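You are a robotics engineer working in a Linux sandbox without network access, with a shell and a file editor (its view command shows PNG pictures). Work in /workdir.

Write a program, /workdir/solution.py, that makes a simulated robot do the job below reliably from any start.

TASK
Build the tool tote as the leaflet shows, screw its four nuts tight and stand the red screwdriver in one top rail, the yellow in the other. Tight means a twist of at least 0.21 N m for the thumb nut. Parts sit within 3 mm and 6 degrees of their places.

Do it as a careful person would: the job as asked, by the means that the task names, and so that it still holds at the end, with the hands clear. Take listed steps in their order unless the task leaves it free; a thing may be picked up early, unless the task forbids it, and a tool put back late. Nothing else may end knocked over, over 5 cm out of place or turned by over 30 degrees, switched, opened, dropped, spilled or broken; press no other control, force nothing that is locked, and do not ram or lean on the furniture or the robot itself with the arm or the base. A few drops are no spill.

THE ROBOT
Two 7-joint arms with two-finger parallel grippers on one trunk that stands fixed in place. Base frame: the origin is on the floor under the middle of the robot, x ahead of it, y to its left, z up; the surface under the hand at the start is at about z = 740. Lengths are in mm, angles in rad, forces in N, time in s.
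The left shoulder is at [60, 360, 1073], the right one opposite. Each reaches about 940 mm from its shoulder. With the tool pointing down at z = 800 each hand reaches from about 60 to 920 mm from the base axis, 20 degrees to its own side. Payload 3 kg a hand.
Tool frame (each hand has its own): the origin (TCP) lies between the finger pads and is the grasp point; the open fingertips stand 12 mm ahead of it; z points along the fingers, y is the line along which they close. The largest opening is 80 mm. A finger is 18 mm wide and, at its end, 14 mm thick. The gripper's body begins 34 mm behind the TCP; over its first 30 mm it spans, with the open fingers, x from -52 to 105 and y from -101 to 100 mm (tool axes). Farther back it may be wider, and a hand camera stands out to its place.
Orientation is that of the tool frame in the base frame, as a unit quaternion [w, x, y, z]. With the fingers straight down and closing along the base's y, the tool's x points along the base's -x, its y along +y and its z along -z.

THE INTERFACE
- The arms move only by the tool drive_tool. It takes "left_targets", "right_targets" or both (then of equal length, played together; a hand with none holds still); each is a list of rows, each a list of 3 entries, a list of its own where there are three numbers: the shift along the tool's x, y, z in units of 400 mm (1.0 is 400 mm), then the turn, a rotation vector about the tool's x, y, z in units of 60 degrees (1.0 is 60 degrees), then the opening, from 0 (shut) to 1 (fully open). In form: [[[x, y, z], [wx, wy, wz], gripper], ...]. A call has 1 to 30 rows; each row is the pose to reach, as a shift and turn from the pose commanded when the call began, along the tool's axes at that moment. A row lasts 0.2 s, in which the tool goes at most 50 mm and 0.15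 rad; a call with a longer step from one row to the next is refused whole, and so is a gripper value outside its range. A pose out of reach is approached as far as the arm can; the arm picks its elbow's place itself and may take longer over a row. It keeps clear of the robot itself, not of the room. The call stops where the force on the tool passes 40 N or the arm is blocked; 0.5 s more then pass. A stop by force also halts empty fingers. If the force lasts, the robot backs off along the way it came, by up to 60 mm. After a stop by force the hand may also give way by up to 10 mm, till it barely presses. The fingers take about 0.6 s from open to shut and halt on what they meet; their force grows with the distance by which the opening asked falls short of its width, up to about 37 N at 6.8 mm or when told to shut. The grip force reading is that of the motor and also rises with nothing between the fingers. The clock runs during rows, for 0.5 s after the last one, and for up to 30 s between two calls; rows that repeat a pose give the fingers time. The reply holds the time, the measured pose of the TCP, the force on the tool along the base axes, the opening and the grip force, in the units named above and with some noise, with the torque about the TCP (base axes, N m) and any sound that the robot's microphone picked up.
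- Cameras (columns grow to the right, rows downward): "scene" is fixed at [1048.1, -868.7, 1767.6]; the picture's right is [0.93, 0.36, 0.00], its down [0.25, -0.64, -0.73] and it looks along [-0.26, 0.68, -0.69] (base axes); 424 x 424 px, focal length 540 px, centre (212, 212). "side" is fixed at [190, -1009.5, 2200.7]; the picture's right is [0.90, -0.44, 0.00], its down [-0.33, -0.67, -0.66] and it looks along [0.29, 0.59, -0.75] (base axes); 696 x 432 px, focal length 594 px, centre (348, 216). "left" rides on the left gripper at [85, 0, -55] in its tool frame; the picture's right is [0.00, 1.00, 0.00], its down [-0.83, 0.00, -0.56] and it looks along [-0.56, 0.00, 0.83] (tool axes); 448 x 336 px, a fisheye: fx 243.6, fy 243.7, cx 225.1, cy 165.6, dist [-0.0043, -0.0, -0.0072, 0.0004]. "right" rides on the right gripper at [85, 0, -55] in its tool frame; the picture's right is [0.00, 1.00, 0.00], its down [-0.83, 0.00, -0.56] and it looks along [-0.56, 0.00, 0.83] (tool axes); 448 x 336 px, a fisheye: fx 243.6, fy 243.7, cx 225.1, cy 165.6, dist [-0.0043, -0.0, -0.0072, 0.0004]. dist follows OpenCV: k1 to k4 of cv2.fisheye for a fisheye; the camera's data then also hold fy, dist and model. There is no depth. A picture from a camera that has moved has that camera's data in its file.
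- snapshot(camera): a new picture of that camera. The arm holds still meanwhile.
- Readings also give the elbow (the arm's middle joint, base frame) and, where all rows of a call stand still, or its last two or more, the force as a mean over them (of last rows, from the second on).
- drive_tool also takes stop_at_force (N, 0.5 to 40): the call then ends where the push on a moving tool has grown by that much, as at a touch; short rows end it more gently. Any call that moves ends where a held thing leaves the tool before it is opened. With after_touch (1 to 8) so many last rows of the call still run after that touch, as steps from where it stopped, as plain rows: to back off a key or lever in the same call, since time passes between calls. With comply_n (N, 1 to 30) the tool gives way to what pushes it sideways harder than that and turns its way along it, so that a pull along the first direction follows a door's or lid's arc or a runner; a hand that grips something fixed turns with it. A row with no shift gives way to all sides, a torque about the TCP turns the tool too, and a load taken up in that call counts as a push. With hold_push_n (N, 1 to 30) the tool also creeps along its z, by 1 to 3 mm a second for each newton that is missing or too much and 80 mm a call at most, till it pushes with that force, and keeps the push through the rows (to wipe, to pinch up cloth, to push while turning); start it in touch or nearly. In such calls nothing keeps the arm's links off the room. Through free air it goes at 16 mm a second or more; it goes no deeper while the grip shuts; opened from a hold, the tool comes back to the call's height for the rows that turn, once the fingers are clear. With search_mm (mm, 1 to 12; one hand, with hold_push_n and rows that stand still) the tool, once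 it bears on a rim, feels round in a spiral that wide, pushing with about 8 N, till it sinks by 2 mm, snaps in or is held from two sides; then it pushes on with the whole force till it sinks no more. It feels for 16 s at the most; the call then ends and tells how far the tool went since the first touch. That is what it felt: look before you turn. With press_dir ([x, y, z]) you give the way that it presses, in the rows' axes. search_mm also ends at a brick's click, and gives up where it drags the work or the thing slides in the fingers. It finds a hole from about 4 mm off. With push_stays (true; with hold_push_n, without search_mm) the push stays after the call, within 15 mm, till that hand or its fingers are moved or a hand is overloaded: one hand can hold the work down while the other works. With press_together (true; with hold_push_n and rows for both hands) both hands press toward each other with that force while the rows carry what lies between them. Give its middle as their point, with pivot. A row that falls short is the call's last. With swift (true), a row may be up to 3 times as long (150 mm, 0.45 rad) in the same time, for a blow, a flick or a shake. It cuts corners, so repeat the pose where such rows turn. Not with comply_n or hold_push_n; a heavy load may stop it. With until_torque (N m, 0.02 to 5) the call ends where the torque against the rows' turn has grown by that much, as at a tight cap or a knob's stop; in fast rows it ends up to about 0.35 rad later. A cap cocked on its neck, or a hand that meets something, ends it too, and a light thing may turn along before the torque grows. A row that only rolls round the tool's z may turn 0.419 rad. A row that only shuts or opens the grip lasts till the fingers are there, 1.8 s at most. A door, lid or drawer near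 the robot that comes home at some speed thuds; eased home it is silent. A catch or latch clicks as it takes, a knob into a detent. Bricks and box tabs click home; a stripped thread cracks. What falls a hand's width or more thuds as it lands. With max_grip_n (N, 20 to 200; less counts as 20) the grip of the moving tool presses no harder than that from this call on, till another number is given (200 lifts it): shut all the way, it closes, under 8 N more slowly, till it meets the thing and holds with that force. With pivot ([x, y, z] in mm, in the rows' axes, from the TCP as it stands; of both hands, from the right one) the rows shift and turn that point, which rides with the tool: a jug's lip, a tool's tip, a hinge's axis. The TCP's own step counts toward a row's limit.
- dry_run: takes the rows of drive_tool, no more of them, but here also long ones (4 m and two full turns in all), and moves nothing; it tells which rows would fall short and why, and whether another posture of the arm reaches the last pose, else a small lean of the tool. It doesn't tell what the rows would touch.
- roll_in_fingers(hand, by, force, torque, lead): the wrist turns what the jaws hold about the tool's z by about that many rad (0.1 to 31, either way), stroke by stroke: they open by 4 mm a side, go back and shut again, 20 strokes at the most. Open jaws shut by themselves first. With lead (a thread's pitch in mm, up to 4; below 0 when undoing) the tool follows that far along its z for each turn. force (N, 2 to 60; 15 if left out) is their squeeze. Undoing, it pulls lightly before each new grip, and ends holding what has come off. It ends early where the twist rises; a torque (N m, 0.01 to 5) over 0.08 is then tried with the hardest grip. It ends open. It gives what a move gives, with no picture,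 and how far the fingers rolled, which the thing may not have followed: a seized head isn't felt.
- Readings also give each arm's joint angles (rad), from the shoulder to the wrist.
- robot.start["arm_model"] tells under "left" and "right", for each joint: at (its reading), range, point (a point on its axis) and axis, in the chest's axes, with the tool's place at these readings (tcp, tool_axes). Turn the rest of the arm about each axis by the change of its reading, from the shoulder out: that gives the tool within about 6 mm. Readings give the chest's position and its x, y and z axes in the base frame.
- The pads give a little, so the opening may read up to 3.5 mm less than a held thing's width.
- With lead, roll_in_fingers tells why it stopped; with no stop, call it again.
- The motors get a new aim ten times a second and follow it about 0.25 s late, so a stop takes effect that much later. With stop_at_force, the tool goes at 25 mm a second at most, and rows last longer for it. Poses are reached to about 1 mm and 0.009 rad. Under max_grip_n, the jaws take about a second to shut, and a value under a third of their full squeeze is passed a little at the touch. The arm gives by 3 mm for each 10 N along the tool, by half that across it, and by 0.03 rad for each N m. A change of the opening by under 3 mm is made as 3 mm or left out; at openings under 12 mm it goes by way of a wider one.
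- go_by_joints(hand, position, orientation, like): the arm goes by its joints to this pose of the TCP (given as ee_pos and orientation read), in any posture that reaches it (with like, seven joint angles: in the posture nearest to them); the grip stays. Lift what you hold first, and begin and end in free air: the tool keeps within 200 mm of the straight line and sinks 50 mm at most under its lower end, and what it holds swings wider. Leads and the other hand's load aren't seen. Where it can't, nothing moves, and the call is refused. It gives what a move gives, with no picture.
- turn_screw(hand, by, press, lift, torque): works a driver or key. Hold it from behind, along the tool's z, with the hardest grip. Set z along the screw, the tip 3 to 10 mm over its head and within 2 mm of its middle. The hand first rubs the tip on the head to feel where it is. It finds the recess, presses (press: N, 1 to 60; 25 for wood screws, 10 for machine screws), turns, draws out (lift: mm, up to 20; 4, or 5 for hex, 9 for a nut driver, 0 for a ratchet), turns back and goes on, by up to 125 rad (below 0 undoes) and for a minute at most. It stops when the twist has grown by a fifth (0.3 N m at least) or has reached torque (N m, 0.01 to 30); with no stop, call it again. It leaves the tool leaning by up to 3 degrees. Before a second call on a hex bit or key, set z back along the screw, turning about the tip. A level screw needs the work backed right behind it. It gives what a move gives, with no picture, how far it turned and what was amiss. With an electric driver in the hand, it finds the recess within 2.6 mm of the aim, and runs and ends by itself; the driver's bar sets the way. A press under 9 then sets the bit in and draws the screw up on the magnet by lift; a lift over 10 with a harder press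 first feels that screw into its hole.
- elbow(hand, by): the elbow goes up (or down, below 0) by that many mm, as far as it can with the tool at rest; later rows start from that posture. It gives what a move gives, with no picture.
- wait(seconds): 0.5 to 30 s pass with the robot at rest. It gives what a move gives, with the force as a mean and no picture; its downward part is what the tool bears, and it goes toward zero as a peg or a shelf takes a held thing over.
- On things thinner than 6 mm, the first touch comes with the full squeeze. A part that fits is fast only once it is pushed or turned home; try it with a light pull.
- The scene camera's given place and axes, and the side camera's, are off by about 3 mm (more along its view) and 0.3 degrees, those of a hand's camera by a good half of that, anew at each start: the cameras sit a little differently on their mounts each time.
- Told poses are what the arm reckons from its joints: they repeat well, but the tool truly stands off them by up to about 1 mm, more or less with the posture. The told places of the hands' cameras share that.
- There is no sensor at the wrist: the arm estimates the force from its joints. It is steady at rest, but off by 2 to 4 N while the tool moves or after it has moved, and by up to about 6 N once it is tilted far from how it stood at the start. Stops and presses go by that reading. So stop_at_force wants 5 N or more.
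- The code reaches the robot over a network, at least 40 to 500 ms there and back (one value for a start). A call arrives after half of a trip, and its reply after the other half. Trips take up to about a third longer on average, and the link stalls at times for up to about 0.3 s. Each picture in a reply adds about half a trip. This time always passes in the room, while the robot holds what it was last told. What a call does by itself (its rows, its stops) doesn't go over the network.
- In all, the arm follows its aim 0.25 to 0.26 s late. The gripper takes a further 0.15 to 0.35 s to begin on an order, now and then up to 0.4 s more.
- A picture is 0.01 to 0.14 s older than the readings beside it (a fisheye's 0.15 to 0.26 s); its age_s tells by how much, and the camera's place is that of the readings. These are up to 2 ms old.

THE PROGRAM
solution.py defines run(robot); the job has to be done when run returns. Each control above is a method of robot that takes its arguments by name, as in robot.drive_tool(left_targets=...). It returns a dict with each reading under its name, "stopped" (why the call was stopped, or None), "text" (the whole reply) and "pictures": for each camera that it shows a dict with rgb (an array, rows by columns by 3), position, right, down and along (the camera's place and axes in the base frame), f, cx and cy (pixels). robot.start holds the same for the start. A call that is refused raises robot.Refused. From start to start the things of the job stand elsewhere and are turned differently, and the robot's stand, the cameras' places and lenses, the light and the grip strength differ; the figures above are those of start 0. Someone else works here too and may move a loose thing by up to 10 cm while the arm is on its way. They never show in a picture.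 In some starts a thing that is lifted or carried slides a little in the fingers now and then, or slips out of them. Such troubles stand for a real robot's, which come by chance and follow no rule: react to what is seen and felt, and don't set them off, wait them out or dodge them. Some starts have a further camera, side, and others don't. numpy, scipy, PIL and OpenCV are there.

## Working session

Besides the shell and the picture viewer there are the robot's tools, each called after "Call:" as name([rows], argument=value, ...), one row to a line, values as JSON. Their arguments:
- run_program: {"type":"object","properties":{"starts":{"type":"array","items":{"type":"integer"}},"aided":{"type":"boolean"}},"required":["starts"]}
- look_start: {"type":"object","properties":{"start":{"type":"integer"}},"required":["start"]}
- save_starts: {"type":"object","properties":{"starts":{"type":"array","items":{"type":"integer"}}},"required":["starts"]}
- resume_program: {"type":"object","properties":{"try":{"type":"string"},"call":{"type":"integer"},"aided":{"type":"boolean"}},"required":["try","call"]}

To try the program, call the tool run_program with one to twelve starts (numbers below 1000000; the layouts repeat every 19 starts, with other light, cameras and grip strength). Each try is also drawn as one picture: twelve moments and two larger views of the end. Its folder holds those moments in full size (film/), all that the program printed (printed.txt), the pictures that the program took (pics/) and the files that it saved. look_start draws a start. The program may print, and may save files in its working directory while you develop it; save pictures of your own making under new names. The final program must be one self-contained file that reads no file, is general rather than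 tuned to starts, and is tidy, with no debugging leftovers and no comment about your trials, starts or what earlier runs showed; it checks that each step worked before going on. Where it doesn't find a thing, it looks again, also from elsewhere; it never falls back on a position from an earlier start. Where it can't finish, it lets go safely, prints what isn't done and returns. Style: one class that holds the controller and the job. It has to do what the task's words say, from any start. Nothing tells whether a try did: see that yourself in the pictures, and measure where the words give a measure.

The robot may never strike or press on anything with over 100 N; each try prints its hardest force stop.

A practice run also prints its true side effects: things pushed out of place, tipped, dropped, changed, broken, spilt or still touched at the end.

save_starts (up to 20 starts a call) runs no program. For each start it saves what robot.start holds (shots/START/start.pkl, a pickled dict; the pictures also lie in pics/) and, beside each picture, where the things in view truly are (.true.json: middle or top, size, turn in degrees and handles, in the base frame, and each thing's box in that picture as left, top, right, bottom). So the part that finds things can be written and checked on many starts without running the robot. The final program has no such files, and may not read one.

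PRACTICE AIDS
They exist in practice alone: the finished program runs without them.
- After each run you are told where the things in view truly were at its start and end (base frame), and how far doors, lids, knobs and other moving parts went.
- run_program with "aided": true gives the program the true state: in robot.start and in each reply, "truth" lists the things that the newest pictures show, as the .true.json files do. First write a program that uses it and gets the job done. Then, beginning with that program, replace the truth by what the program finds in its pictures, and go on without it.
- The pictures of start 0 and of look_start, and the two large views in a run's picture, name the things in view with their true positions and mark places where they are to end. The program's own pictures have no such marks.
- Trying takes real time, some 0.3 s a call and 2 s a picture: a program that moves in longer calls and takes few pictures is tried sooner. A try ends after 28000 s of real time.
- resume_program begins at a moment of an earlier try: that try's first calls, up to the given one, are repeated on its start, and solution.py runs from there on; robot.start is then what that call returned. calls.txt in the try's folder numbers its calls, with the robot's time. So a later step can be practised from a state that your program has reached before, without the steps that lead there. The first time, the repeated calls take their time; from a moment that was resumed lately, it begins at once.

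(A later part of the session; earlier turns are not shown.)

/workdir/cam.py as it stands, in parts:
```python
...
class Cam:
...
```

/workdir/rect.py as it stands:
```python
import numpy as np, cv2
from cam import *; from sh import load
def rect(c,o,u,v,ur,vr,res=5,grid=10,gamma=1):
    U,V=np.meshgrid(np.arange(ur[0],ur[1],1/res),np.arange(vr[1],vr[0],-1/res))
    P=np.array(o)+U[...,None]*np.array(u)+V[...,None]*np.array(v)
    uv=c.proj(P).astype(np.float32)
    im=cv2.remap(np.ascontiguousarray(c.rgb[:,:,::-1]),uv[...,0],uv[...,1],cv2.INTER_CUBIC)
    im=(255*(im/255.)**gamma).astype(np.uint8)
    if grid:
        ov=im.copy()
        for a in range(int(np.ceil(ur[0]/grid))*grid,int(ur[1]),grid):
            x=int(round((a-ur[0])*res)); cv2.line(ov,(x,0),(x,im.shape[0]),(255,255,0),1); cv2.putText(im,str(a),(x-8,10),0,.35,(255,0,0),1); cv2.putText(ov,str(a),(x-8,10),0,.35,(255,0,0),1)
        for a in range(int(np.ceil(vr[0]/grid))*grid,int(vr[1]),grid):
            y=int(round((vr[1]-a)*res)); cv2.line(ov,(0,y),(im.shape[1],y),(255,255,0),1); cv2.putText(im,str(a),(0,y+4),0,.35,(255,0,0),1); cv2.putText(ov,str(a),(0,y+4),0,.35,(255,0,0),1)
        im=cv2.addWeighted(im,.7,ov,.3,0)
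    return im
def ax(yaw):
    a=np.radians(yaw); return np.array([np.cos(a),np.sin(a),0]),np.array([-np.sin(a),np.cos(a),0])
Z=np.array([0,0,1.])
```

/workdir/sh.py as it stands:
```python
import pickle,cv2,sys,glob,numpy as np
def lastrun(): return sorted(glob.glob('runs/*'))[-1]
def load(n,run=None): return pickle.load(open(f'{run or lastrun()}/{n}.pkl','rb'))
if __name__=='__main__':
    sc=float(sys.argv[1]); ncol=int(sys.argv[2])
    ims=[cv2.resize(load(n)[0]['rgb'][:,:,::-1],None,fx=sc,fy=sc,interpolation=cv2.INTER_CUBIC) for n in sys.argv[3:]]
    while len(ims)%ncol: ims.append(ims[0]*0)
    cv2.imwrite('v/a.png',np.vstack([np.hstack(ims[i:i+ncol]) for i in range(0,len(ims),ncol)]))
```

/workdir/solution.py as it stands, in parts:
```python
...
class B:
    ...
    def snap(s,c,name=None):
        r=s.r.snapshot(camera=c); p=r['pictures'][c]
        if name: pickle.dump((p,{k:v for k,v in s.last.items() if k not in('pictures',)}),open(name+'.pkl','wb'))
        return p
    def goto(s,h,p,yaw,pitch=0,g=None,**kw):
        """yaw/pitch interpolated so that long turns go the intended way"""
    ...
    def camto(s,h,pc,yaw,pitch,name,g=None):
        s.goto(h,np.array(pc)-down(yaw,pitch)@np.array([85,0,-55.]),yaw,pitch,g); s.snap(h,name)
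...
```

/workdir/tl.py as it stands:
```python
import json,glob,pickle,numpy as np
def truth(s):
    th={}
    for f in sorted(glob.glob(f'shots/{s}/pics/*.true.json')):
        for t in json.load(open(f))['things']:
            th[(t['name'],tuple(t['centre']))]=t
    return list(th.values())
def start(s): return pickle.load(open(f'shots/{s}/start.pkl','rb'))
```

Call:
run_program(starts=[10,11,12,13,14,15,16,17,18], aided=true)

```text
start 10: the program ran to its end; ended at 60 s after 66 calls; force stops 0; side effects: none; picture: runs/005_start10/film.png
truly, at the start (base frame, mm): tote floor middle [730.0, 150.0, 793.0], turned -90.0 degrees; slotted corner post middle [679.0, -78.0, 777.0], turned 157.0 degrees; slotted corner post middle [638.0, -293.0, 777.0], turned -124.0 degrees; slotted corner post middle [736.0, -240.0, 777.0], turned 173.0 degrees; slotted corner post middle [667.0, -224.0, 777.0], turned 103.0 degrees; long side board middle [763.0, 471.0, 781.0], turned -85.0 degrees; short end board middle [643.0, 391.0, 781.0], turned -85.0 degrees; notched divider middle [706.0, 394.0, 783.0], turned -85.0 degrees; long side board middle [826.0, 476.0, 781.0], turned -85.0 degrees; short end board middle [632.0, 530.0, 781.0], turned -85.0 degrees; notched divider middle [694.0, 537.0, 783.0], turned -85.0 degrees; handle board middle [889.0, 481.0, 820.0], turned -85.0 degrees; top rail middle [573.0, 215.0, 745.0], turned -176.0 degrees; short screwdriver middle [831.0, -189.0, 812.0], turned -104.0 degrees; top rail middle [590.0, -141.0, 745.0], turned 170.0 degrees; short screwdriver middle [852.0, -104.0, 812.0], turned -104.0 degrees
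truly, at the end (base frame, mm): tote floor middle [730.0, 150.0, 793.0], turned -90.0 degrees; slotted corner post middle [679.0, -78.0, 777.0], turned 157.0 degrees; slotted corner post middle [638.0, -293.0, 777.0], turned -124.0 degrees; slotted corner post middle [736.0, -240.0, 777.0], turned 173.0 degrees; slotted corner post middle [667.0, -224.0, 777.0], turned 103.0 degrees; long side board middle [763.0, 471.0, 781.0], turned -85.0 degrees; short end board middle [643.0, 391.0, 781.0], turned -85.0 degrees; notched divider middle [706.0, 394.0, 783.0], turned -85.0 degrees; long side board middle [826.0, 476.0, 781.0], turned -85.0 degrees; short end board middle [632.0, 530.0, 781.0], turned -85.0 degrees; notched divider middle [694.0, 537.0, 783.0], turned -85.0 degrees; handle board middle [889.0, 481.0, 820.0], turned -85.0 degrees; top rail middle [573.0, 215.0, 745.0], turned -176.0 degrees; short screwdriver middle [831.0, -189.0, 812.0], turned -104.0 degrees; top rail middle [590.0, -141.0, 745.0], turned 170.0 degrees; short screwdriver middle [852.0, -104.0, 812.0], turned -104.0 degrees

start 11: the program ran to its end; ended at 78 s after 66 calls; force stops 0; side effects: none; picture: runs/005_start11/film.png
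truly, at the start (base frame, mm): tote floor middle [758.0, 44.0, 793.0], turned 176.0 degrees; slotted corner post middle [577.0, -143.0, 777.0], turned -82.0 degrees; slotted corner post middle [662.0, -325.0, 777.0], turned 31.0 degrees; slotted corner post middle [584.0, -85.0, 777.0], turned 176.0 degrees; slotted corner post middle [726.0, -328.0, 777.0], turned 35.0 degrees; long side board middle [718.0, 333.0, 781.0], turned -74.0 degrees; short end board middle [616.0, 231.0, 781.0], turned -74.0 degrees; notched divider middle [677.0, 246.0, 783.0], turned -74.0 degrees; long side board middle [779.0, 350.0, 781.0], turned -74.0 degrees; short end board middle [578.0, 366.0, 781.0], turned -74.0 degrees; notched divider middle [638.0, 385.0, 783.0], turned -74.0 degrees; handle board middle [839.0, 367.0, 820.0], turned -74.0 degrees; top rail middle [757.0, -140.0, 745.0], turned 109.0 degrees; short screwdriver middle [861.0, -343.0, 812.0], turned -114.0 degrees; top rail middle [711.0, -242.0, 745.0], turned -88.0 degrees; short screwdriver middle [896.0, -263.0, 812.0], turned -114.0 degrees
truly, at the end (base frame, mm): tote floor middle [758.0, 44.0, 793.0], turned 176.0 degrees; slotted corner post middle [577.0, -143.0, 777.0], turned -82.0 degrees; slotted corner post middle [662.0, -325.0, 777.0], turned 31.0 degrees; slotted corner post middle [584.0, -85.0, 777.0], turned 176.0 degrees; slotted corner post middle [726.0, -328.0, 777.0], turned 35.0 degrees; long side board middle [718.0, 333.0, 781.0], turned -74.0 degrees; short end board middle [616.0, 231.0, 781.0], turned -74.0 degrees; notched divider middle [677.0, 246.0, 783.0], turned -74.0 degrees; long side board middle [779.0, 350.0, 781.0], turned -74.0 degrees; short end board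 middle [578.0, 366.0, 781.0], turned -74.0 degrees; notched divider middle [638.0, 385.0, 783.0], turned -74.0 degrees; handle board middle [839.0, 367.0, 820.0], turned -74.0 degrees; top rail middle [757.0, -140.0, 745.0], turned 109.0 degrees; short screwdriver middle [861.0, -343.0, 812.0], turned -114.0 degrees; top rail middle [711.0, -242.0, 745.0], turned -88.0 degrees; short screwdriver middle [896.0, -263.0, 812.0], turned -114.0 degrees

start 12: the program ran to its end; ended at 83 s after 66 calls; force stops 0; side effects: none; picture: runs/005_start12/film.png
truly, at the start (base frame, mm): tote floor middle [732.0, 120.0, 793.0], turned -12.0 degrees; slotted corner post middle [563.0, -350.0, 777.0], turned 36.0 degrees; slotted corner post middle [879.0, -197.0, 777.0], turned 178.0 degrees; slotted corner post middle [776.0, -472.0, 777.0], turned -131.0 degrees; slotted corner post middle [723.0, -360.0, 777.0], turned -8.0 degrees; long side board middle [742.0, 401.0, 781.0], turned -99.0 degrees; short end board middle [607.0, 351.0, 781.0], turned -99.0 degrees; notched divider middle [669.0, 340.0, 783.0], turned -99.0 degrees; long side board middle [804.0, 392.0, 781.0], turned -99.0 degrees; short end board middle [628.0, 489.0, 781.0], turned -99.0 degrees; notched divider middle [690.0, 482.0, 783.0], turned -99.0 degrees; handle board middle [867.0, 383.0, 820.0], turned -99.0 degrees; top rail middle [701.0, -74.0, 745.0], turned -73.0 degrees; short screwdriver middle [917.0, -366.0, 812.0], turned -93.0 degrees; top rail middle [772.0, -232.0, 745.0], turned -91.0 degrees; short screwdriver middle [922.0, -278.0, 812.0], turned -93.0 degrees
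truly, at the end (base frame, mm): tote floor middle [732.0, 120.0, 793.0], turned -12.0 degrees; slotted corner post middle [563.0, -350.0, 777.0], turned 36.0 degrees; slotted corner post middle [879.0, -197.0, 777.0], turned 178.0 degrees; slotted corner post middle [776.0, -472.0, 777.0], turned -131.0 degrees; slotted corner post middle [723.0, -360.0, 777.0], turned -8.0 degrees; long side board middle [742.0, 401.0, 781.0], turned -99.0 degrees; short end board middle [607.0, 351.0, 781.0], turned -99.0 degrees; notched divider middle [669.0, 340.0, 783.0], turned -99.0 degrees; long side board middle [804.0, 392.0, 781.0], turned -99.0 degrees; short end board middle [628.0, 489.0, 781.0], turned -99.0 degrees; notched divider middle [690.0, 482.0, 783.0], turned -99.0 degrees; handle board middle [867.0, 383.0, 820.0], turned -99.0 degrees; top rail middle [701.0, -74.0, 745.0], turned -73.0 degrees; short screwdriver middle [917.0, -366.0, 812.0], turned -93.0 degrees; top rail middle [772.0, -232.0, 745.0], turned -91.0 degrees; short screwdriver middle [922.0, -278.0, 812.0], turned -93.0 degrees

start 13: the program ran to its end; ended at 78 s after 66 calls; force stops 0; side effects: none; picture: runs/005_start13/film.png
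truly, at the start (base frame, mm): tote floor middle [722.0, 66.0, 793.0], turned -178.0 degrees; slotted corner post middle [842.0, -368.0, 777.0], turned -21.0 degrees; slotted corner post middle [861.0, -72.0, 777.0], turned 2.0 degrees; slotted corner post middle [590.0, -376.0, 777.0], turned -169.0 degrees; slotted corner post middle [782.0, -74.0, 777.0], turned -127.0 degrees; long side board middle [718.0, 339.0, 781.0], turned -94.0 degrees; short end board middle [588.0, 278.0, 781.0], turned -94.0 degrees; notched divider middle [650.0, 272.0, 783.0], turned -94.0 degrees; long side board middle [781.0, 335.0, 781.0], turned -94.0 degrees; short end board middle [597.0, 418.0, 781.0], turned -94.0 degrees; notched divider middle [660.0, 415.0, 783.0], turned -94.0 degrees; handle board middle [844.0, 331.0, 820.0], turned -94.0 degrees; top rail middle [784.0, -169.0, 745.0], turned 95.0 degrees; short screwdriver middle [927.0, -315.0, 812.0], turned -76.0 degrees; top rail middle [719.0, -301.0, 745.0], turned 150.0 degrees; short screwdriver middle [906.0, -230.0, 812.0], turned -76.0 degrees
truly, at the end (base frame, mm): tote floor middle [722.0, 66.0, 793.0], turned -178.0 degrees; slotted corner post middle [842.0, -368.0, 777.0], turned -21.0 degrees; slotted corner post middle [861.0, -72.0, 777.0], turned 2.0 degrees; slotted corner post middle [590.0, -376.0, 777.0], turned -169.0 degrees; slotted corner post middle [782.0, -74.0, 777.0], turned -127.0 degrees; long side board middle [718.0, 339.0, 781.0], turned -94.0 degrees; short end board middle [588.0, 278.0, 781.0], turned -94.0 degrees; notched divider middle [650.0, 272.0, 783.0], turned -94.0 degrees; long side board middle [781.0, 335.0, 781.0], turned -94.0 degrees; short end board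 middle [597.0, 418.0, 781.0], turned -94.0 degrees; notched divider middle [660.0, 415.0, 783.0], turned -94.0 degrees; handle board middle [844.0, 331.0, 820.0], turned -94.0 degrees; top rail middle [784.0, -169.0, 745.0], turned 95.0 degrees; short screwdriver middle [927.0, -315.0, 812.0], turned -76.0 degrees; top rail middle [719.0, -301.0, 745.0], turned 150.0 degrees; short screwdriver middle [906.0, -230.0, 812.0], turned -76.0 degrees

start 14: the program ran to its end; ended at 66 s after 66 calls; force stops 0; side effects: none; picture: runs/005_start14/film.png
truly, at the start (base frame, mm): tote floor middle [788.0, -76.0, 793.0], turned -101.0 degrees; slotted corner post middle [574.0, 94.0, 777.0], turned 155.0 degrees; slotted corner post middle [558.0, -257.0, 777.0], turned 177.0 degrees; slotted corner post middle [617.0, -288.0, 777.0], turned 73.0 degrees; slotted corner post middle [567.0, -376.0, 777.0], turned 168.0 degrees; long side board middle [738.0, 299.0, 781.0], turned -101.0 degrees; short end board middle [601.0, 253.0, 781.0], turned -101.0 degrees; notched divider middle [663.0, 240.0, 783.0], turned -101.0 degrees; long side board middle [800.0, 287.0, 781.0], turned -101.0 degrees; short end board middle [627.0, 391.0, 781.0], turned -101.0 degrees; notched divider middle [689.0, 381.0, 783.0], turned -101.0 degrees; handle board middle [862.0, 276.0, 820.0], turned -101.0 degrees; top rail middle [573.0, -54.0, 745.0], turned 12.0 degrees; short screwdriver middle [736.0, -452.0, 812.0], turned -116.0 degrees; top rail middle [803.0, -283.0, 745.0], turned -84.0 degrees; short screwdriver middle [775.0, -373.0, 812.0], turned -116.0 degrees
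truly, at the end (base frame, mm): tote floor middle [788.0, -76.0, 793.0], turned -101.0 degrees; slotted corner post middle [574.0, 94.0, 777.0], turned 155.0 degrees; slotted corner post middle [558.0, -257.0, 777.0], turned 177.0 degrees; slotted corner post middle [617.0, -288.0, 777.0], turned 73.0 degrees; slotted corner post middle [567.0, -376.0, 777.0], turned 168.0 degrees; long side board middle [738.0, 299.0, 781.0], turned -101.0 degrees; short end board middle [601.0, 253.0, 781.0], turned -101.0 degrees; notched divider middle [663.0, 240.0, 783.0], turned -101.0 degrees; long side board middle [800.0, 287.0, 781.0], turned -101.0 degrees; short end board middle [627.0, 391.0, 781.0], turned -101.0 degrees; notched divider middle [689.0, 381.0, 783.0], turned -101.0 degrees; handle board middle [862.0, 276.0, 820.0], turned -101.0 degrees; top rail middle [573.0, -54.0, 745.0], turned 12.0 degrees; short screwdriver middle [736.0, -452.0, 812.0], turned -116.0 degrees; top rail middle [803.0, -283.0, 745.0], turned -84.0 degrees; short screwdriver middle [775.0, -373.0, 812.0], turned -116.0 degrees

start 15: the program ran to its end; ended at 62 s after 66 calls; force stops 0; side effects: none; picture: runs/005_start15/film.png
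truly, at the start (base frame, mm): tote floor middle [705.0, 18.0, 793.0], turned -86.0 degrees; slotted corner post middle [761.0, -348.0, 777.0], turned -98.0 degrees; slotted corner post middle [580.0, -133.0, 777.0], turned -79.0 degrees; slotted corner post middle [864.0, -149.0, 777.0], turned -126.0 degrees; slotted corner post middle [672.0, -407.0, 777.0], turned -94.0 degrees; long side board middle [742.0, 342.0, 781.0], turned -78.0 degrees; short end board middle [634.0, 247.0, 781.0], turned -78.0 degrees; notched divider middle [696.0, 259.0, 783.0], turned -78.0 degrees; long side board middle [803.0, 356.0, 781.0], turned -78.0 degrees; short end board middle [604.0, 384.0, 781.0], turned -78.0 degrees; notched divider middle [665.0, 399.0, 783.0], turned -78.0 degrees; handle board middle [865.0, 369.0, 820.0], turned -78.0 degrees; top rail middle [735.0, -191.0, 745.0], turned 79.0 degrees; short screwdriver middle [929.0, -360.0, 812.0], turned -96.0 degrees; top rail middle [723.0, -282.0, 745.0], turned -89.0 degrees; short screwdriver middle [939.0, -272.0, 812.0], turned -96.0 degrees
truly, at the end (base frame, mm): tote floor middle [705.0, 18.0, 793.0], turned -86.0 degrees; slotted corner post middle [761.0, -348.0, 777.0], turned -98.0 degrees; slotted corner post middle [580.0, -133.0, 777.0], turned -79.0 degrees; slotted corner post middle [864.0, -149.0, 777.0], turned -126.0 degrees; slotted corner post middle [672.0, -407.0, 777.0], turned -94.0 degrees; long side board middle [742.0, 342.0, 781.0], turned -78.0 degrees; short end board middle [634.0, 247.0, 781.0], turned -78.0 degrees; notched divider middle [696.0, 259.0, 783.0], turned -78.0 degrees; long side board middle [803.0, 356.0, 781.0], turned -78.0 degrees; short end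 board middle [604.0, 384.0, 781.0], turned -78.0 degrees; notched divider middle [665.0, 399.0, 783.0], turned -78.0 degrees; handle board middle [865.0, 369.0, 820.0], turned -78.0 degrees; top rail middle [735.0, -191.0, 745.0], turned 79.0 degrees; short screwdriver middle [929.0, -360.0, 812.0], turned -96.0 degrees; top rail middle [723.0, -282.0, 745.0], turned -89.0 degrees; short screwdriver middle [939.0, -272.0, 812.0], turned -96.0 degrees

start 16: the program ran to its end; ended at 64 s after 66 calls; force stops 0; side effects: none; picture: runs/005_start16/film.png
truly, at the start (base frame, mm): tote floor middle [705.0, 59.0, 793.0], turned 14.0 degrees; slotted corner post middle [593.0, -344.0, 777.0], turned -168.0 degrees; slotted corner post middle [577.0, -216.0, 777.0], turned -6.0 degrees; slotted corner post middle [679.0, -443.0, 777.0], turned 164.0 degrees; slotted corner post middle [618.0, -137.0, 777.0], turned 64.0 degrees; long side board middle [710.0, 360.0, 781.0], turned -94.0 degrees; short end board middle [580.0, 298.0, 781.0], turned -94.0 degrees; notched divider middle [643.0, 292.0, 783.0], turned -94.0 degrees; long side board middle [773.0, 356.0, 781.0], turned -94.0 degrees; short end board middle [589.0, 438.0, 781.0], turned -94.0 degrees; notched divider middle [652.0, 436.0, 783.0], turned -94.0 degrees; handle board middle [836.0, 352.0, 820.0], turned -94.0 degrees; top rail middle [749.0, -115.0, 745.0], turned 89.0 degrees; short screwdriver middle [929.0, -311.0, 812.0], turned -90.0 degrees; top rail middle [715.0, -250.0, 745.0], turned 145.0 degrees; short screwdriver middle [929.0, -223.0, 812.0], turned -90.0 degrees
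truly, at the end (base frame, mm): tote floor middle [705.0, 59.0, 793.0], turned 14.0 degrees; slotted corner post middle [593.0, -344.0, 777.0], turned -168.0 degrees; slotted corner post middle [577.0, -216.0, 777.0], turned -6.0 degrees; slotted corner post middle [679.0, -443.0, 777.0], turned 164.0 degrees; slotted corner post middle [618.0, -137.0, 777.0], turned 64.0 degrees; long side board middle [710.0, 360.0, 781.0], turned -94.0 degrees; short end board middle [580.0, 298.0, 781.0], turned -94.0 degrees; notched divider middle [643.0, 292.0, 783.0], turned -94.0 degrees; long side board middle [773.0, 356.0, 781.0], turned -94.0 degrees; short end board middle [589.0, 438.0, 781.0], turned -94.0 degrees; notched divider middle [652.0, 436.0, 783.0], turned -94.0 degrees; handle board middle [836.0, 352.0, 820.0], turned -94.0 degrees; top rail middle [749.0, -115.0, 745.0], turned 89.0 degrees; short screwdriver middle [929.0, -311.0, 812.0], turned -90.0 degrees; top rail middle [715.0, -250.0, 745.0], turned 145.0 degrees; short screwdriver middle [929.0, -223.0, 812.0], turned -90.0 degrees

start 17: the program ran to its end; ended at 85 s after 66 calls; force stops 0; side effects: none; picture: runs/005_start17/film.png
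truly, at the start (base frame, mm): tote floor middle [721.0, 8.0, 793.0], turned -179.0 degrees; slotted corner post middle [707.0, -123.0, 777.0], turned 54.0 degrees; slotted corner post middle [606.0, -451.0, 777.0], turned -60.0 degrees; slotted corner post middle [851.0, -151.0, 777.0], turned -134.0 degrees; slotted corner post middle [573.0, -181.0, 777.0], turned 145.0 degrees; long side board middle [729.0, 297.0, 781.0], turned -85.0 degrees; short end board middle [610.0, 217.0, 781.0], turned -85.0 degrees; notched divider middle [673.0, 220.0, 783.0], turned -85.0 degrees; long side board middle [792.0, 303.0, 781.0], turned -85.0 degrees; short end board middle [598.0, 356.0, 781.0], turned -85.0 degrees; notched divider middle [660.0, 364.0, 783.0], turned -85.0 degrees; handle board middle [855.0, 308.0, 820.0], turned -85.0 degrees; top rail middle [716.0, -205.0, 745.0], turned 85.0 degrees; short screwdriver middle [890.0, -399.0, 812.0], turned -85.0 degrees; top rail middle [700.0, -300.0, 745.0], turned -89.0 degrees; short screwdriver middle [883.0, -312.0, 812.0], turned -85.0 degrees
truly, at the end (base frame, mm): tote floor middle [721.0, 8.0, 793.0], turned -179.0 degrees; slotted corner post middle [707.0, -123.0, 777.0], turned 54.0 degrees; slotted corner post middle [606.0, -451.0, 777.0], turned -60.0 degrees; slotted corner post middle [851.0, -151.0, 777.0], turned -134.0 degrees; slotted corner post middle [573.0, -181.0, 777.0], turned 145.0 degrees; long side board middle [729.0, 297.0, 781.0], turned -85.0 degrees; short end board middle [610.0, 217.0, 781.0], turned -85.0 degrees; notched divider middle [673.0, 220.0, 783.0], turned -85.0 degrees; long side board middle [792.0, 303.0, 781.0], turned -85.0 degrees; short end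 board middle [598.0, 356.0, 781.0], turned -85.0 degrees; notched divider middle [660.0, 364.0, 783.0], turned -85.0 degrees; handle board middle [855.0, 308.0, 820.0], turned -85.0 degrees; top rail middle [716.0, -205.0, 745.0], turned 85.0 degrees; short screwdriver middle [890.0, -399.0, 812.0], turned -85.0 degrees; top rail middle [700.0, -300.0, 745.0], turned -89.0 degrees; short screwdriver middle [883.0, -312.0, 812.0], turned -85.0 degrees

start 18: the program ran to its end; ended at 82 s after 66 calls; force stops 0; side effects: none; picture: runs/005_start18/film.png
truly, at the start (base frame, mm): tote floor middle [764.0, 81.0, 793.0], turned 173.0 degrees; slotted corner post middle [581.0, 46.0, 777.0], turned 176.0 degrees; slotted corner post middle [788.0, -73.0, 777.0], turned 67.0 degrees; slotted corner post middle [579.0, -5.0, 777.0], turned -82.0 degrees; slotted corner post middle [622.0, -398.0, 777.0], turned 131.0 degrees; long side board middle [742.0, 354.0, 781.0], turned -81.0 degrees; short end board middle [628.0, 265.0, 781.0], turned -81.0 degrees; notched divider middle [691.0, 273.0, 783.0], turned -81.0 degrees; long side board middle [804.0, 364.0, 781.0], turned -81.0 degrees; short end board middle [606.0, 403.0, 781.0], turned -81.0 degrees; notched divider middle [668.0, 415.0, 783.0], turned -81.0 degrees; handle board middle [866.0, 375.0, 820.0], turned -81.0 degrees; top rail middle [733.0, -161.0, 745.0], turned 85.0 degrees; short screwdriver middle [776.0, -339.0, 812.0], turned -73.0 degrees; top rail middle [900.0, -382.0, 745.0], turned -82.0 degrees; short screwdriver middle [750.0, -255.0, 812.0], turned -73.0 degrees
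truly, at the end (base frame, mm): tote floor middle [764.0, 81.0, 793.0], turned 173.0 degrees; slotted corner post middle [581.0, 46.0, 777.0], turned 176.0 degrees; slotted corner post middle [788.0, -73.0, 777.0], turned 67.0 degrees; slotted corner post middle [579.0, -5.0, 777.0], turned -82.0 degrees; slotted corner post middle [622.0, -398.0, 777.0], turned 131.0 degrees; long side board middle [742.0, 354.0, 781.0], turned -81.0 degrees; short end board middle [628.0, 265.0, 781.0], turned -81.0 degrees; notched divider middle [691.0, 273.0, 783.0], turned -81.0 degrees; long side board middle [804.0, 364.0, 781.0], turned -81.0 degrees; short end board middle [606.0, 403.0, 781.0], turned -81.0 degrees; notched divider middle [668.0, 415.0, 783.0], turned -81.0 degrees; handle board middle [866.0, 375.0, 820.0], turned -81.0 degrees; top rail middle [733.0, -161.0, 745.0], turned 85.0 degrees; short screwdriver middle [776.0, -339.0, 812.0], turned -73.0 degrees; top rail middle [900.0, -382.0, 745.0], turned -82.0 degrees; short screwdriver middle [750.0, -255.0, 812.0], turned -73.0 degrees
```

```bash
cd /workdir; ls -l --time-style=full-iso runs/005_start*/log.txt | awk '{print $7,$9}'; tail -38 runs/005_start11/log.txt
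```

```text
07:43:16.593648392 runs/005_start10/log.txt
07:43:24.943449784 runs/005_start11/log.txt
07:43:51.375871682 runs/005_start12/log.txt
07:44:09.468357101 runs/005_start13/log.txt
07:43:41.501137447 runs/005_start14/log.txt
07:43:41.109851804 runs/005_start15/log.txt
07:43:19.648620994 runs/005_start16/log.txt
07:43:54.198306827 runs/005_start17/log.txt
07:43:27.901334942 runs/005_start18/log.txt
[0. 0. 0.] err [ 2.1 -0.9  2.1] [ 0.23 -0.34 -0.23] [0.326, 0.485, 0.157, 1.686, -0.087, 0.974, 0.517] [0.2, -0.5, -0.8] 37.6
[0. 0. 0.] err [ 2.1 -0.9  2.2] [ 0.23 -0.34 -0.11] [0.326, 0.483, 0.157, 1.686, -0.087, 0.974, 0.517] [0.2, -0.5, -0.8] 38.6
[0. 0. 0.] err [ 2.1 -0.9  2.2] [ 0.11 -0.34 -0.11] [0.326, 0.485, 0.157, 1.686, -0.087, 0.974, 0.517] [0.2, -0.5, -0.7] 39.8
[ 0.  0. -4.] err [ 2.3 -1.   2.2] [ 0.11 -0.34 -0.11] [0.326, 0.49, 0.157, 1.688, -0.089, 0.967, 0.517] [-0.2, -0.1, 0.0] 40.9
[ 0.  0. -4.] err [ 2.2 -0.7  1.6] [ 0.11 -0.23 -0.11] [0.326, 0.496, 0.155, 1.689, -0.091, 0.958, 0.518] [0.8, 0.0, 1.3] 41.9
[ 0.  0. -4.] err [ 2.4 -0.5  2.3] [ 0.11 -0.34 -0.11] [0.326, 0.501, 0.155, 1.693, -0.091, 0.951, 0.518] [0.2, 0.1, 0.8] 43.0
[ 0.  0. -4.] err [ 2.4 -0.4  2.1] [ 0.23 -0.34 -0.11] [0.328, 0.506, 0.155, 1.695, -0.093, 0.942, 0.52] [-0.1, 0.5, 0.8] 44.0
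[ 0.  0. -4.] err [ 1.7 -0.5  2.3] [ 0.23 -0.34 -0.11] [0.328, 0.508, 0.154, 1.7, -0.093, 0.934, 0.52] [0.3, 0.8, 0.6] 45.1
[ 0.  0. -4.] err [ 2.2 -0.6  2.3] [ 0.11 -0.34 -0.11] [0.328, 0.515, 0.154, 1.702, -0.094, 0.927, 0.52] [0.3, 0.8, 0.4] 46.1
[0.2 0.  0. ] err [ 2.  -0.5  2.4] [ 0.11 -0.34 -0.11] [0.328, 0.515, 0.154, 1.702, -0.094, 0.927, 0.52] [0.4, 0.8, 0.3] 47.2
[0.2 0.  0. ] err [ 1.8 -0.6  2.3] [ 0.11 -0.34 -0.11] [0.328, 0.515, 0.154, 1.702, -0.094, 0.927, 0.52] [0.3, 0.8, 0.3] 48.2
[0.2 0.  0. ] err [ 1.6 -0.6  2.3] [ 0.11 -0.34 -0.11] [0.328, 0.515, 0.154, 1.702, -0.094, 0.927, 0.52] [0.4, 0.7, 0.3] 49.3
[0.2 0.  0. ] err [ 2.4 -0.1  2.2] [ 0.11 -0.34 -0.11] [0.328, 0.518, 0.154, 1.696, -0.094, 0.929, 0.52] [-0.2, 0.4, 0.1] 50.3
[0.2 0.  0. ] err [ 2.2 -0.2  2.3] [ 0.11 -0.34 -0.11] [0.328, 0.518, 0.154, 1.696, -0.094, 0.929, 0.52] [-0.3, 0.4, 0.1] 51.4
[0.2 0.  0. ] err [ 2.  -0.2  2.3] [ 0.11 -0.34 -0.11] [0.328, 0.518, 0.154, 1.696, -0.094, 0.929, 0.52] [-0.3, 0.4, 0.1] 52.5
[0.2 0.  0. ] err [ 1.8 -0.2  2.3] [ 0.11 -0.34 -0.11] [0.328, 0.518, 0.154, 1.696, -0.094, 0.929, 0.52] [-0.2, 0.3, 0.1] 53.5
[0.2 0.  0. ] err [ 1.6 -0.2  2.3] [ 0.11 -0.34 -0.11] [0.328, 0.518, 0.154, 1.696, -0.094, 0.929, 0.52] [-0.2, 0.3, 0.1] 54.6
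[-0.2  0.   0. ] err [ 1.8 -0.2  2.3] [ 0.11 -0.34 -0.11] [0.328, 0.518, 0.154, 1.696, -0.094, 0.929, 0.52] [-0.2, 0.3, 0.1] 55.6
[-0.2  0.   0. ] err [ 2.  -0.2  2.3] [ 0.11 -0.34 -0.11] [0.328, 0.518, 0.154, 1.696, -0.094, 0.929, 0.52] [-0.2, 0.3, 0.1] 56.7
[-0.2  0.   0. ] err [ 2.2 -0.2  2.3] [ 0.11 -0.34 -0.11] [0.328, 0.518, 0.154, 1.696, -0.094, 0.929, 0.52] [-0.1, 0.3, 0.1] 57.7
[-0.2  0.   0. ] err [ 2.4 -0.2  2.3] [ 0.11 -0.34 -0.11] [0.328, 0.518, 0.154, 1.696, -0.094, 0.929, 0.52] [-0.2, 0.3, 0.2] 58.8
[-0.2  0.   0. ] err [ 2.6 -0.2  2.3] [ 0.11 -0.34 -0.11] [0.328, 0.518, 0.154, 1.696, -0.094, 0.929, 0.52] [-0.2, 0.3, 0.2] 59.9
[-0.2  0.   0. ] err [ 2.1 -0.3  2.3] [ 0.23 -0.34 -0.11] [0.328, 0.517, 0.154, 1.7, -0.094, 0.927, 0.52] [-0.1, 0.9, 0.0] 60.9
[-0.2  0.   0. ] err [ 2.3 -0.3  2.2] [ 0.11 -0.34 -0.11] [0.328, 0.517, 0.154, 1.7, -0.094, 0.927, 0.52] [-0.1, 0.9, 0.1] 62.0
[-0.2  0.   0. ] err [ 2.5 -0.3  2.2] [ 0.11 -0.34 -0.11] [0.328, 0.517, 0.154, 1.7, -0.094, 0.927, 0.52] [-0.1, 0.9, 0.2] 63.0
[0.  0.3 0. ] err [ 2.5 -0.6  2.2] [ 0.11 -0.34 -0.11] [0.328, 0.517, 0.154, 1.7, -0.094, 0.927, 0.52] [-0.2, 0.9, 0.1] 64.1
[0.  0.3 0. ] err [ 2.5 -0.9  2.2] [ 0.11 -0.34 -0.11] [0.328, 0.517, 0.154, 1.7, -0.094, 0.927, 0.52] [-0.1, 0.8, 0.1] 65.2
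[0.  0.3 0. ] err [ 2.  -0.   2.2] [ 0.11 -0.34 -0.11] [0.33, 0.517, 0.154, 1.698, -0.094, 0.927, 0.522] [0.1, 0.6, -0.2] 66.2
[0.  0.3 0. ] err [ 2.  -0.4  2.2] [ 0.11 -0.34 -0.11] [0.33, 0.517, 0.154, 1.7, -0.094, 0.927, 0.522] [0.1, 0.5, -0.2] 67.3
[0.  0.3 0. ] err [ 2.  -0.7  2.2] [ 0.11 -0.34 -0.11] [0.33, 0.517, 0.154, 1.7, -0.094, 0.927, 0.522] [0.2, 0.6, -0.2] 68.4
[0.  0.3 0. ] err [ 1.7 -0.2  2.3] [ 0.11 -0.34 -0.11] [0.332, 0.517, 0.154, 1.698, -0.094, 0.927, 0.524] [0.2, 0.1, -0.4] 69.4
[ 0.  0. -4.] err [ 1.9 -0.5  1.6] [ 0.11 -0.34 -0.11] [0.332, 0.524, 0.154, 1.7, -0.096, 0.92, 0.525] [0.8, 0.1, 0.5] 70.5
[ 0.  0. -4.] err [ 2.1 -0.2  2.1] [ 0.11 -0.34 -0.11] [0.332, 0.529, 0.152, 1.702, -0.096, 0.913, 0.525] [-0.2, -0.2, 0.7] 71.6
[ 0.  0. -4.] err [ 2.1 -0.   2.1] [ 0.23 -0.34 -0.11] [0.333, 0.536, 0.152, 1.703, -0.098, 0.906, 0.525] [0.1, -0.3, 0.8] 72.6
[ 0.  0. 30.] err [ 1.6 -0.3  1.7] [ 0.11 -0.34 -0.11] [0.33, 0.494, 0.155, 1.688, -0.089, 0.962, 0.52] [0.2, 0.6, -0.8] 73.7
[ 0.  0. -4.] err [ 1.5 -0.3  2. ] [ 0.11 -0.34 -0.11] [0.33, 0.499, 0.155, 1.689, -0.091, 0.955, 0.522] [-0.3, 0.0, -0.4] 75.1
[ 0.  0. -4.] err [ 1.7 -0.6  2. ] [ 0.11 -0.34 -0.11] [0.332, 0.504, 0.154, 1.693, -0.091, 0.946, 0.522] [0.1, -0.6, -0.3] 76.6
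[ 0.  0. -4.] err [ 1.8 -0.3  2.6] [ 0.11 -0.34 -0.11] [0.332, 0.51, 0.154, 1.695, -0.093, 0.939, 0.522] [-0.1, 0.1, 0.6] 78.1
```

```bash
cd /workdir
cat base.txt > solution.py; cat >> solution.py <<'EOF'
import builtins
LOG=open('log.txt','w')
def print(*a): builtins.print(*a,file=LOG,flush=True)
def run(robot):
    b=B(robot)
    T={(t['name'],i):t for i,t in enumerate(robot.start['truth'])}
    print(robot.start['truth'][0])
    # one hand seen by the other
    b.goto('left',[600,120,1100],0)
    b.goto('right',[600,-250,1150],90,0)
    b.goto('right',[600,-150,1180],90,50); b.snap('right','h0'); b.snap('left','h0l')
    b.goto('left',[600,120,1100],90); b.snap('right','h1'); b.snap('left','h1l')
    b.goto('left',[600,120,1100],-90); b.snap('right','h2'); b.snap('left','h2l')
    b.goto('left',[600,120,1100],-90,0,g=0.); b.goto('left',[600,120,1100],-90,0,g=0.); b.snap('right','h3'); b.snap('left','h3l')
    b.goto('left',[550,400,1050],0,0,g=1.)
    b.goto('right',[600,-250,1100],0,0)
    # drivers and a nut from the side
    b.camto('right',[600,-330,900],29,25,'sd0')
    b.camto('right',[570,-350,830],29,45,'sd1')
    b.goto('right',[600,-300,950],0,0)
    b.camto('right',[470,-290,790],0,20,'nut0')
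    b.camto('right',[540,-290,860],0,-20,'nut1')
    b.goto('right',[600,-300,1000],0,0)
EOF
```

```text
(no output)
```

Call:
run_program(starts=[0], aided=true)

```text
start 0: the program ran to its end; ended at 41 s after 28 calls; force stops 0; side effects: none; picture: runs/006_start0/film.png
truly, at the start (base frame, mm): tote floor middle [696.0, 125.0, 793.0], turned -81.0 degrees; slotted corner post middle [865.0, 174.0, 777.0], turned -139.0 degrees; slotted corner post middle [608.0, -67.0, 777.0], turned 81.0 degrees; slotted corner post middle [690.0, -371.0, 777.0], turned 4.0 degrees; slotted corner post middle [550.0, 5.0, 777.0], turned -50.0 degrees; long side board middle [723.0, 466.0, 781.0], turned -79.0 degrees; short end board middle [613.0, 373.0, 781.0], turned -79.0 degrees; notched divider middle [675.0, 383.0, 783.0], turned -79.0 degrees; long side board middle [785.0, 477.0, 781.0], turned -79.0 degrees; short end board middle [586.0, 511.0, 781.0], turned -79.0 degrees; notched divider middle [648.0, 525.0, 783.0], turned -79.0 degrees; handle board middle [847.0, 489.0, 820.0], turned -79.0 degrees; top rail middle [719.0, -100.0, 745.0], turned -82.0 degrees; short screwdriver middle [753.0, -293.0, 812.0], turned -61.0 degrees; top rail middle [877.0, -77.0, 745.0], turned 11.0 degrees; short screwdriver middle [710.0, -217.0, 812.0], turned -61.0 degrees
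truly, at the end (base frame, mm): tote floor middle [696.0, 125.0, 793.0], turned -81.0 degrees; slotted corner post middle [865.0, 174.0, 777.0], turned -139.0 degrees; slotted corner post middle [608.0, -67.0, 777.0], turned 81.0 degrees; slotted corner post middle [690.0, -371.0, 777.0], turned 4.0 degrees; slotted corner post middle [550.0, 5.0, 777.0], turned -50.0 degrees; long side board middle [723.0, 466.0, 781.0], turned -79.0 degrees; short end board middle [613.0, 373.0, 781.0], turned -79.0 degrees; notched divider middle [675.0, 383.0, 783.0], turned -79.0 degrees; long side board middle [785.0, 477.0, 781.0], turned -79.0 degrees; short end board middle [586.0, 511.0, 781.0], turned -79.0 degrees; notched divider middle [648.0, 525.0, 783.0], turned -79.0 degrees; handle board middle [847.0, 489.0, 820.0], turned -79.0 degrees; top rail middle [719.0, -100.0, 745.0], turned -82.0 degrees; short screwdriver middle [753.0, -293.0, 812.0], turned -61.0 degrees; top rail middle [877.0, -77.0, 745.0], turned 11.0 degrees; short screwdriver middle [710.0, -217.0, 812.0], turned -61.0 degrees
```

```bash
cd /workdir && cat > t.py <<'EOF'
from rect import *
from scipy.spatial.transform import Rotation as Rot
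def q2R(q): return Rot.from_quat([q[1],q[2],q[3],q[0]]).as_matrix()
ims=[]
for n,(u,off) in {'h0':((1,0,0),(0,0,0)),'h1':((0,1,0),(0,0,0)),'h2':((0,1,0),(0,0,0))}.items():
    p,l=load(n); c=Cam(p); R=q2R(l['left_orientation'])
    ims.append(rect(c,l['left_ee_pos'],R@np.array(u),-R[:,2],(-130,130),(-30,240),2.4,20))
a=np.hstack(ims)
u,v=ax(-61)
c=Cam(load('sd1')[0])
b=rect(c,[731.5,-255,740],u,Z,(-80,80),(-5,150),4,10)
n=cv2.resize(load('nut0')[0]['rgb'][:,:,::-1],None,fx=1.85,fy=1.85)[:620]
f=cv2.resize((255*(load('nut1')[0]['rgb'][210:334,80:160,::-1]/255.)**.5).astype(np.uint8),None,fx=5,fy=5,interpolation=cv2.INTER_CUBIC)
b=np.hstack([b,n,f]); b=np.pad(b,((0,0),(0,max(0,a.shape[1]-b.shape[1])),(0,0)))[:,:a.shape[1]]
cv2.imwrite('v/a.png',np.vstack([a,b]))
EOF
python3 t.py
```

```text
(no output)
```

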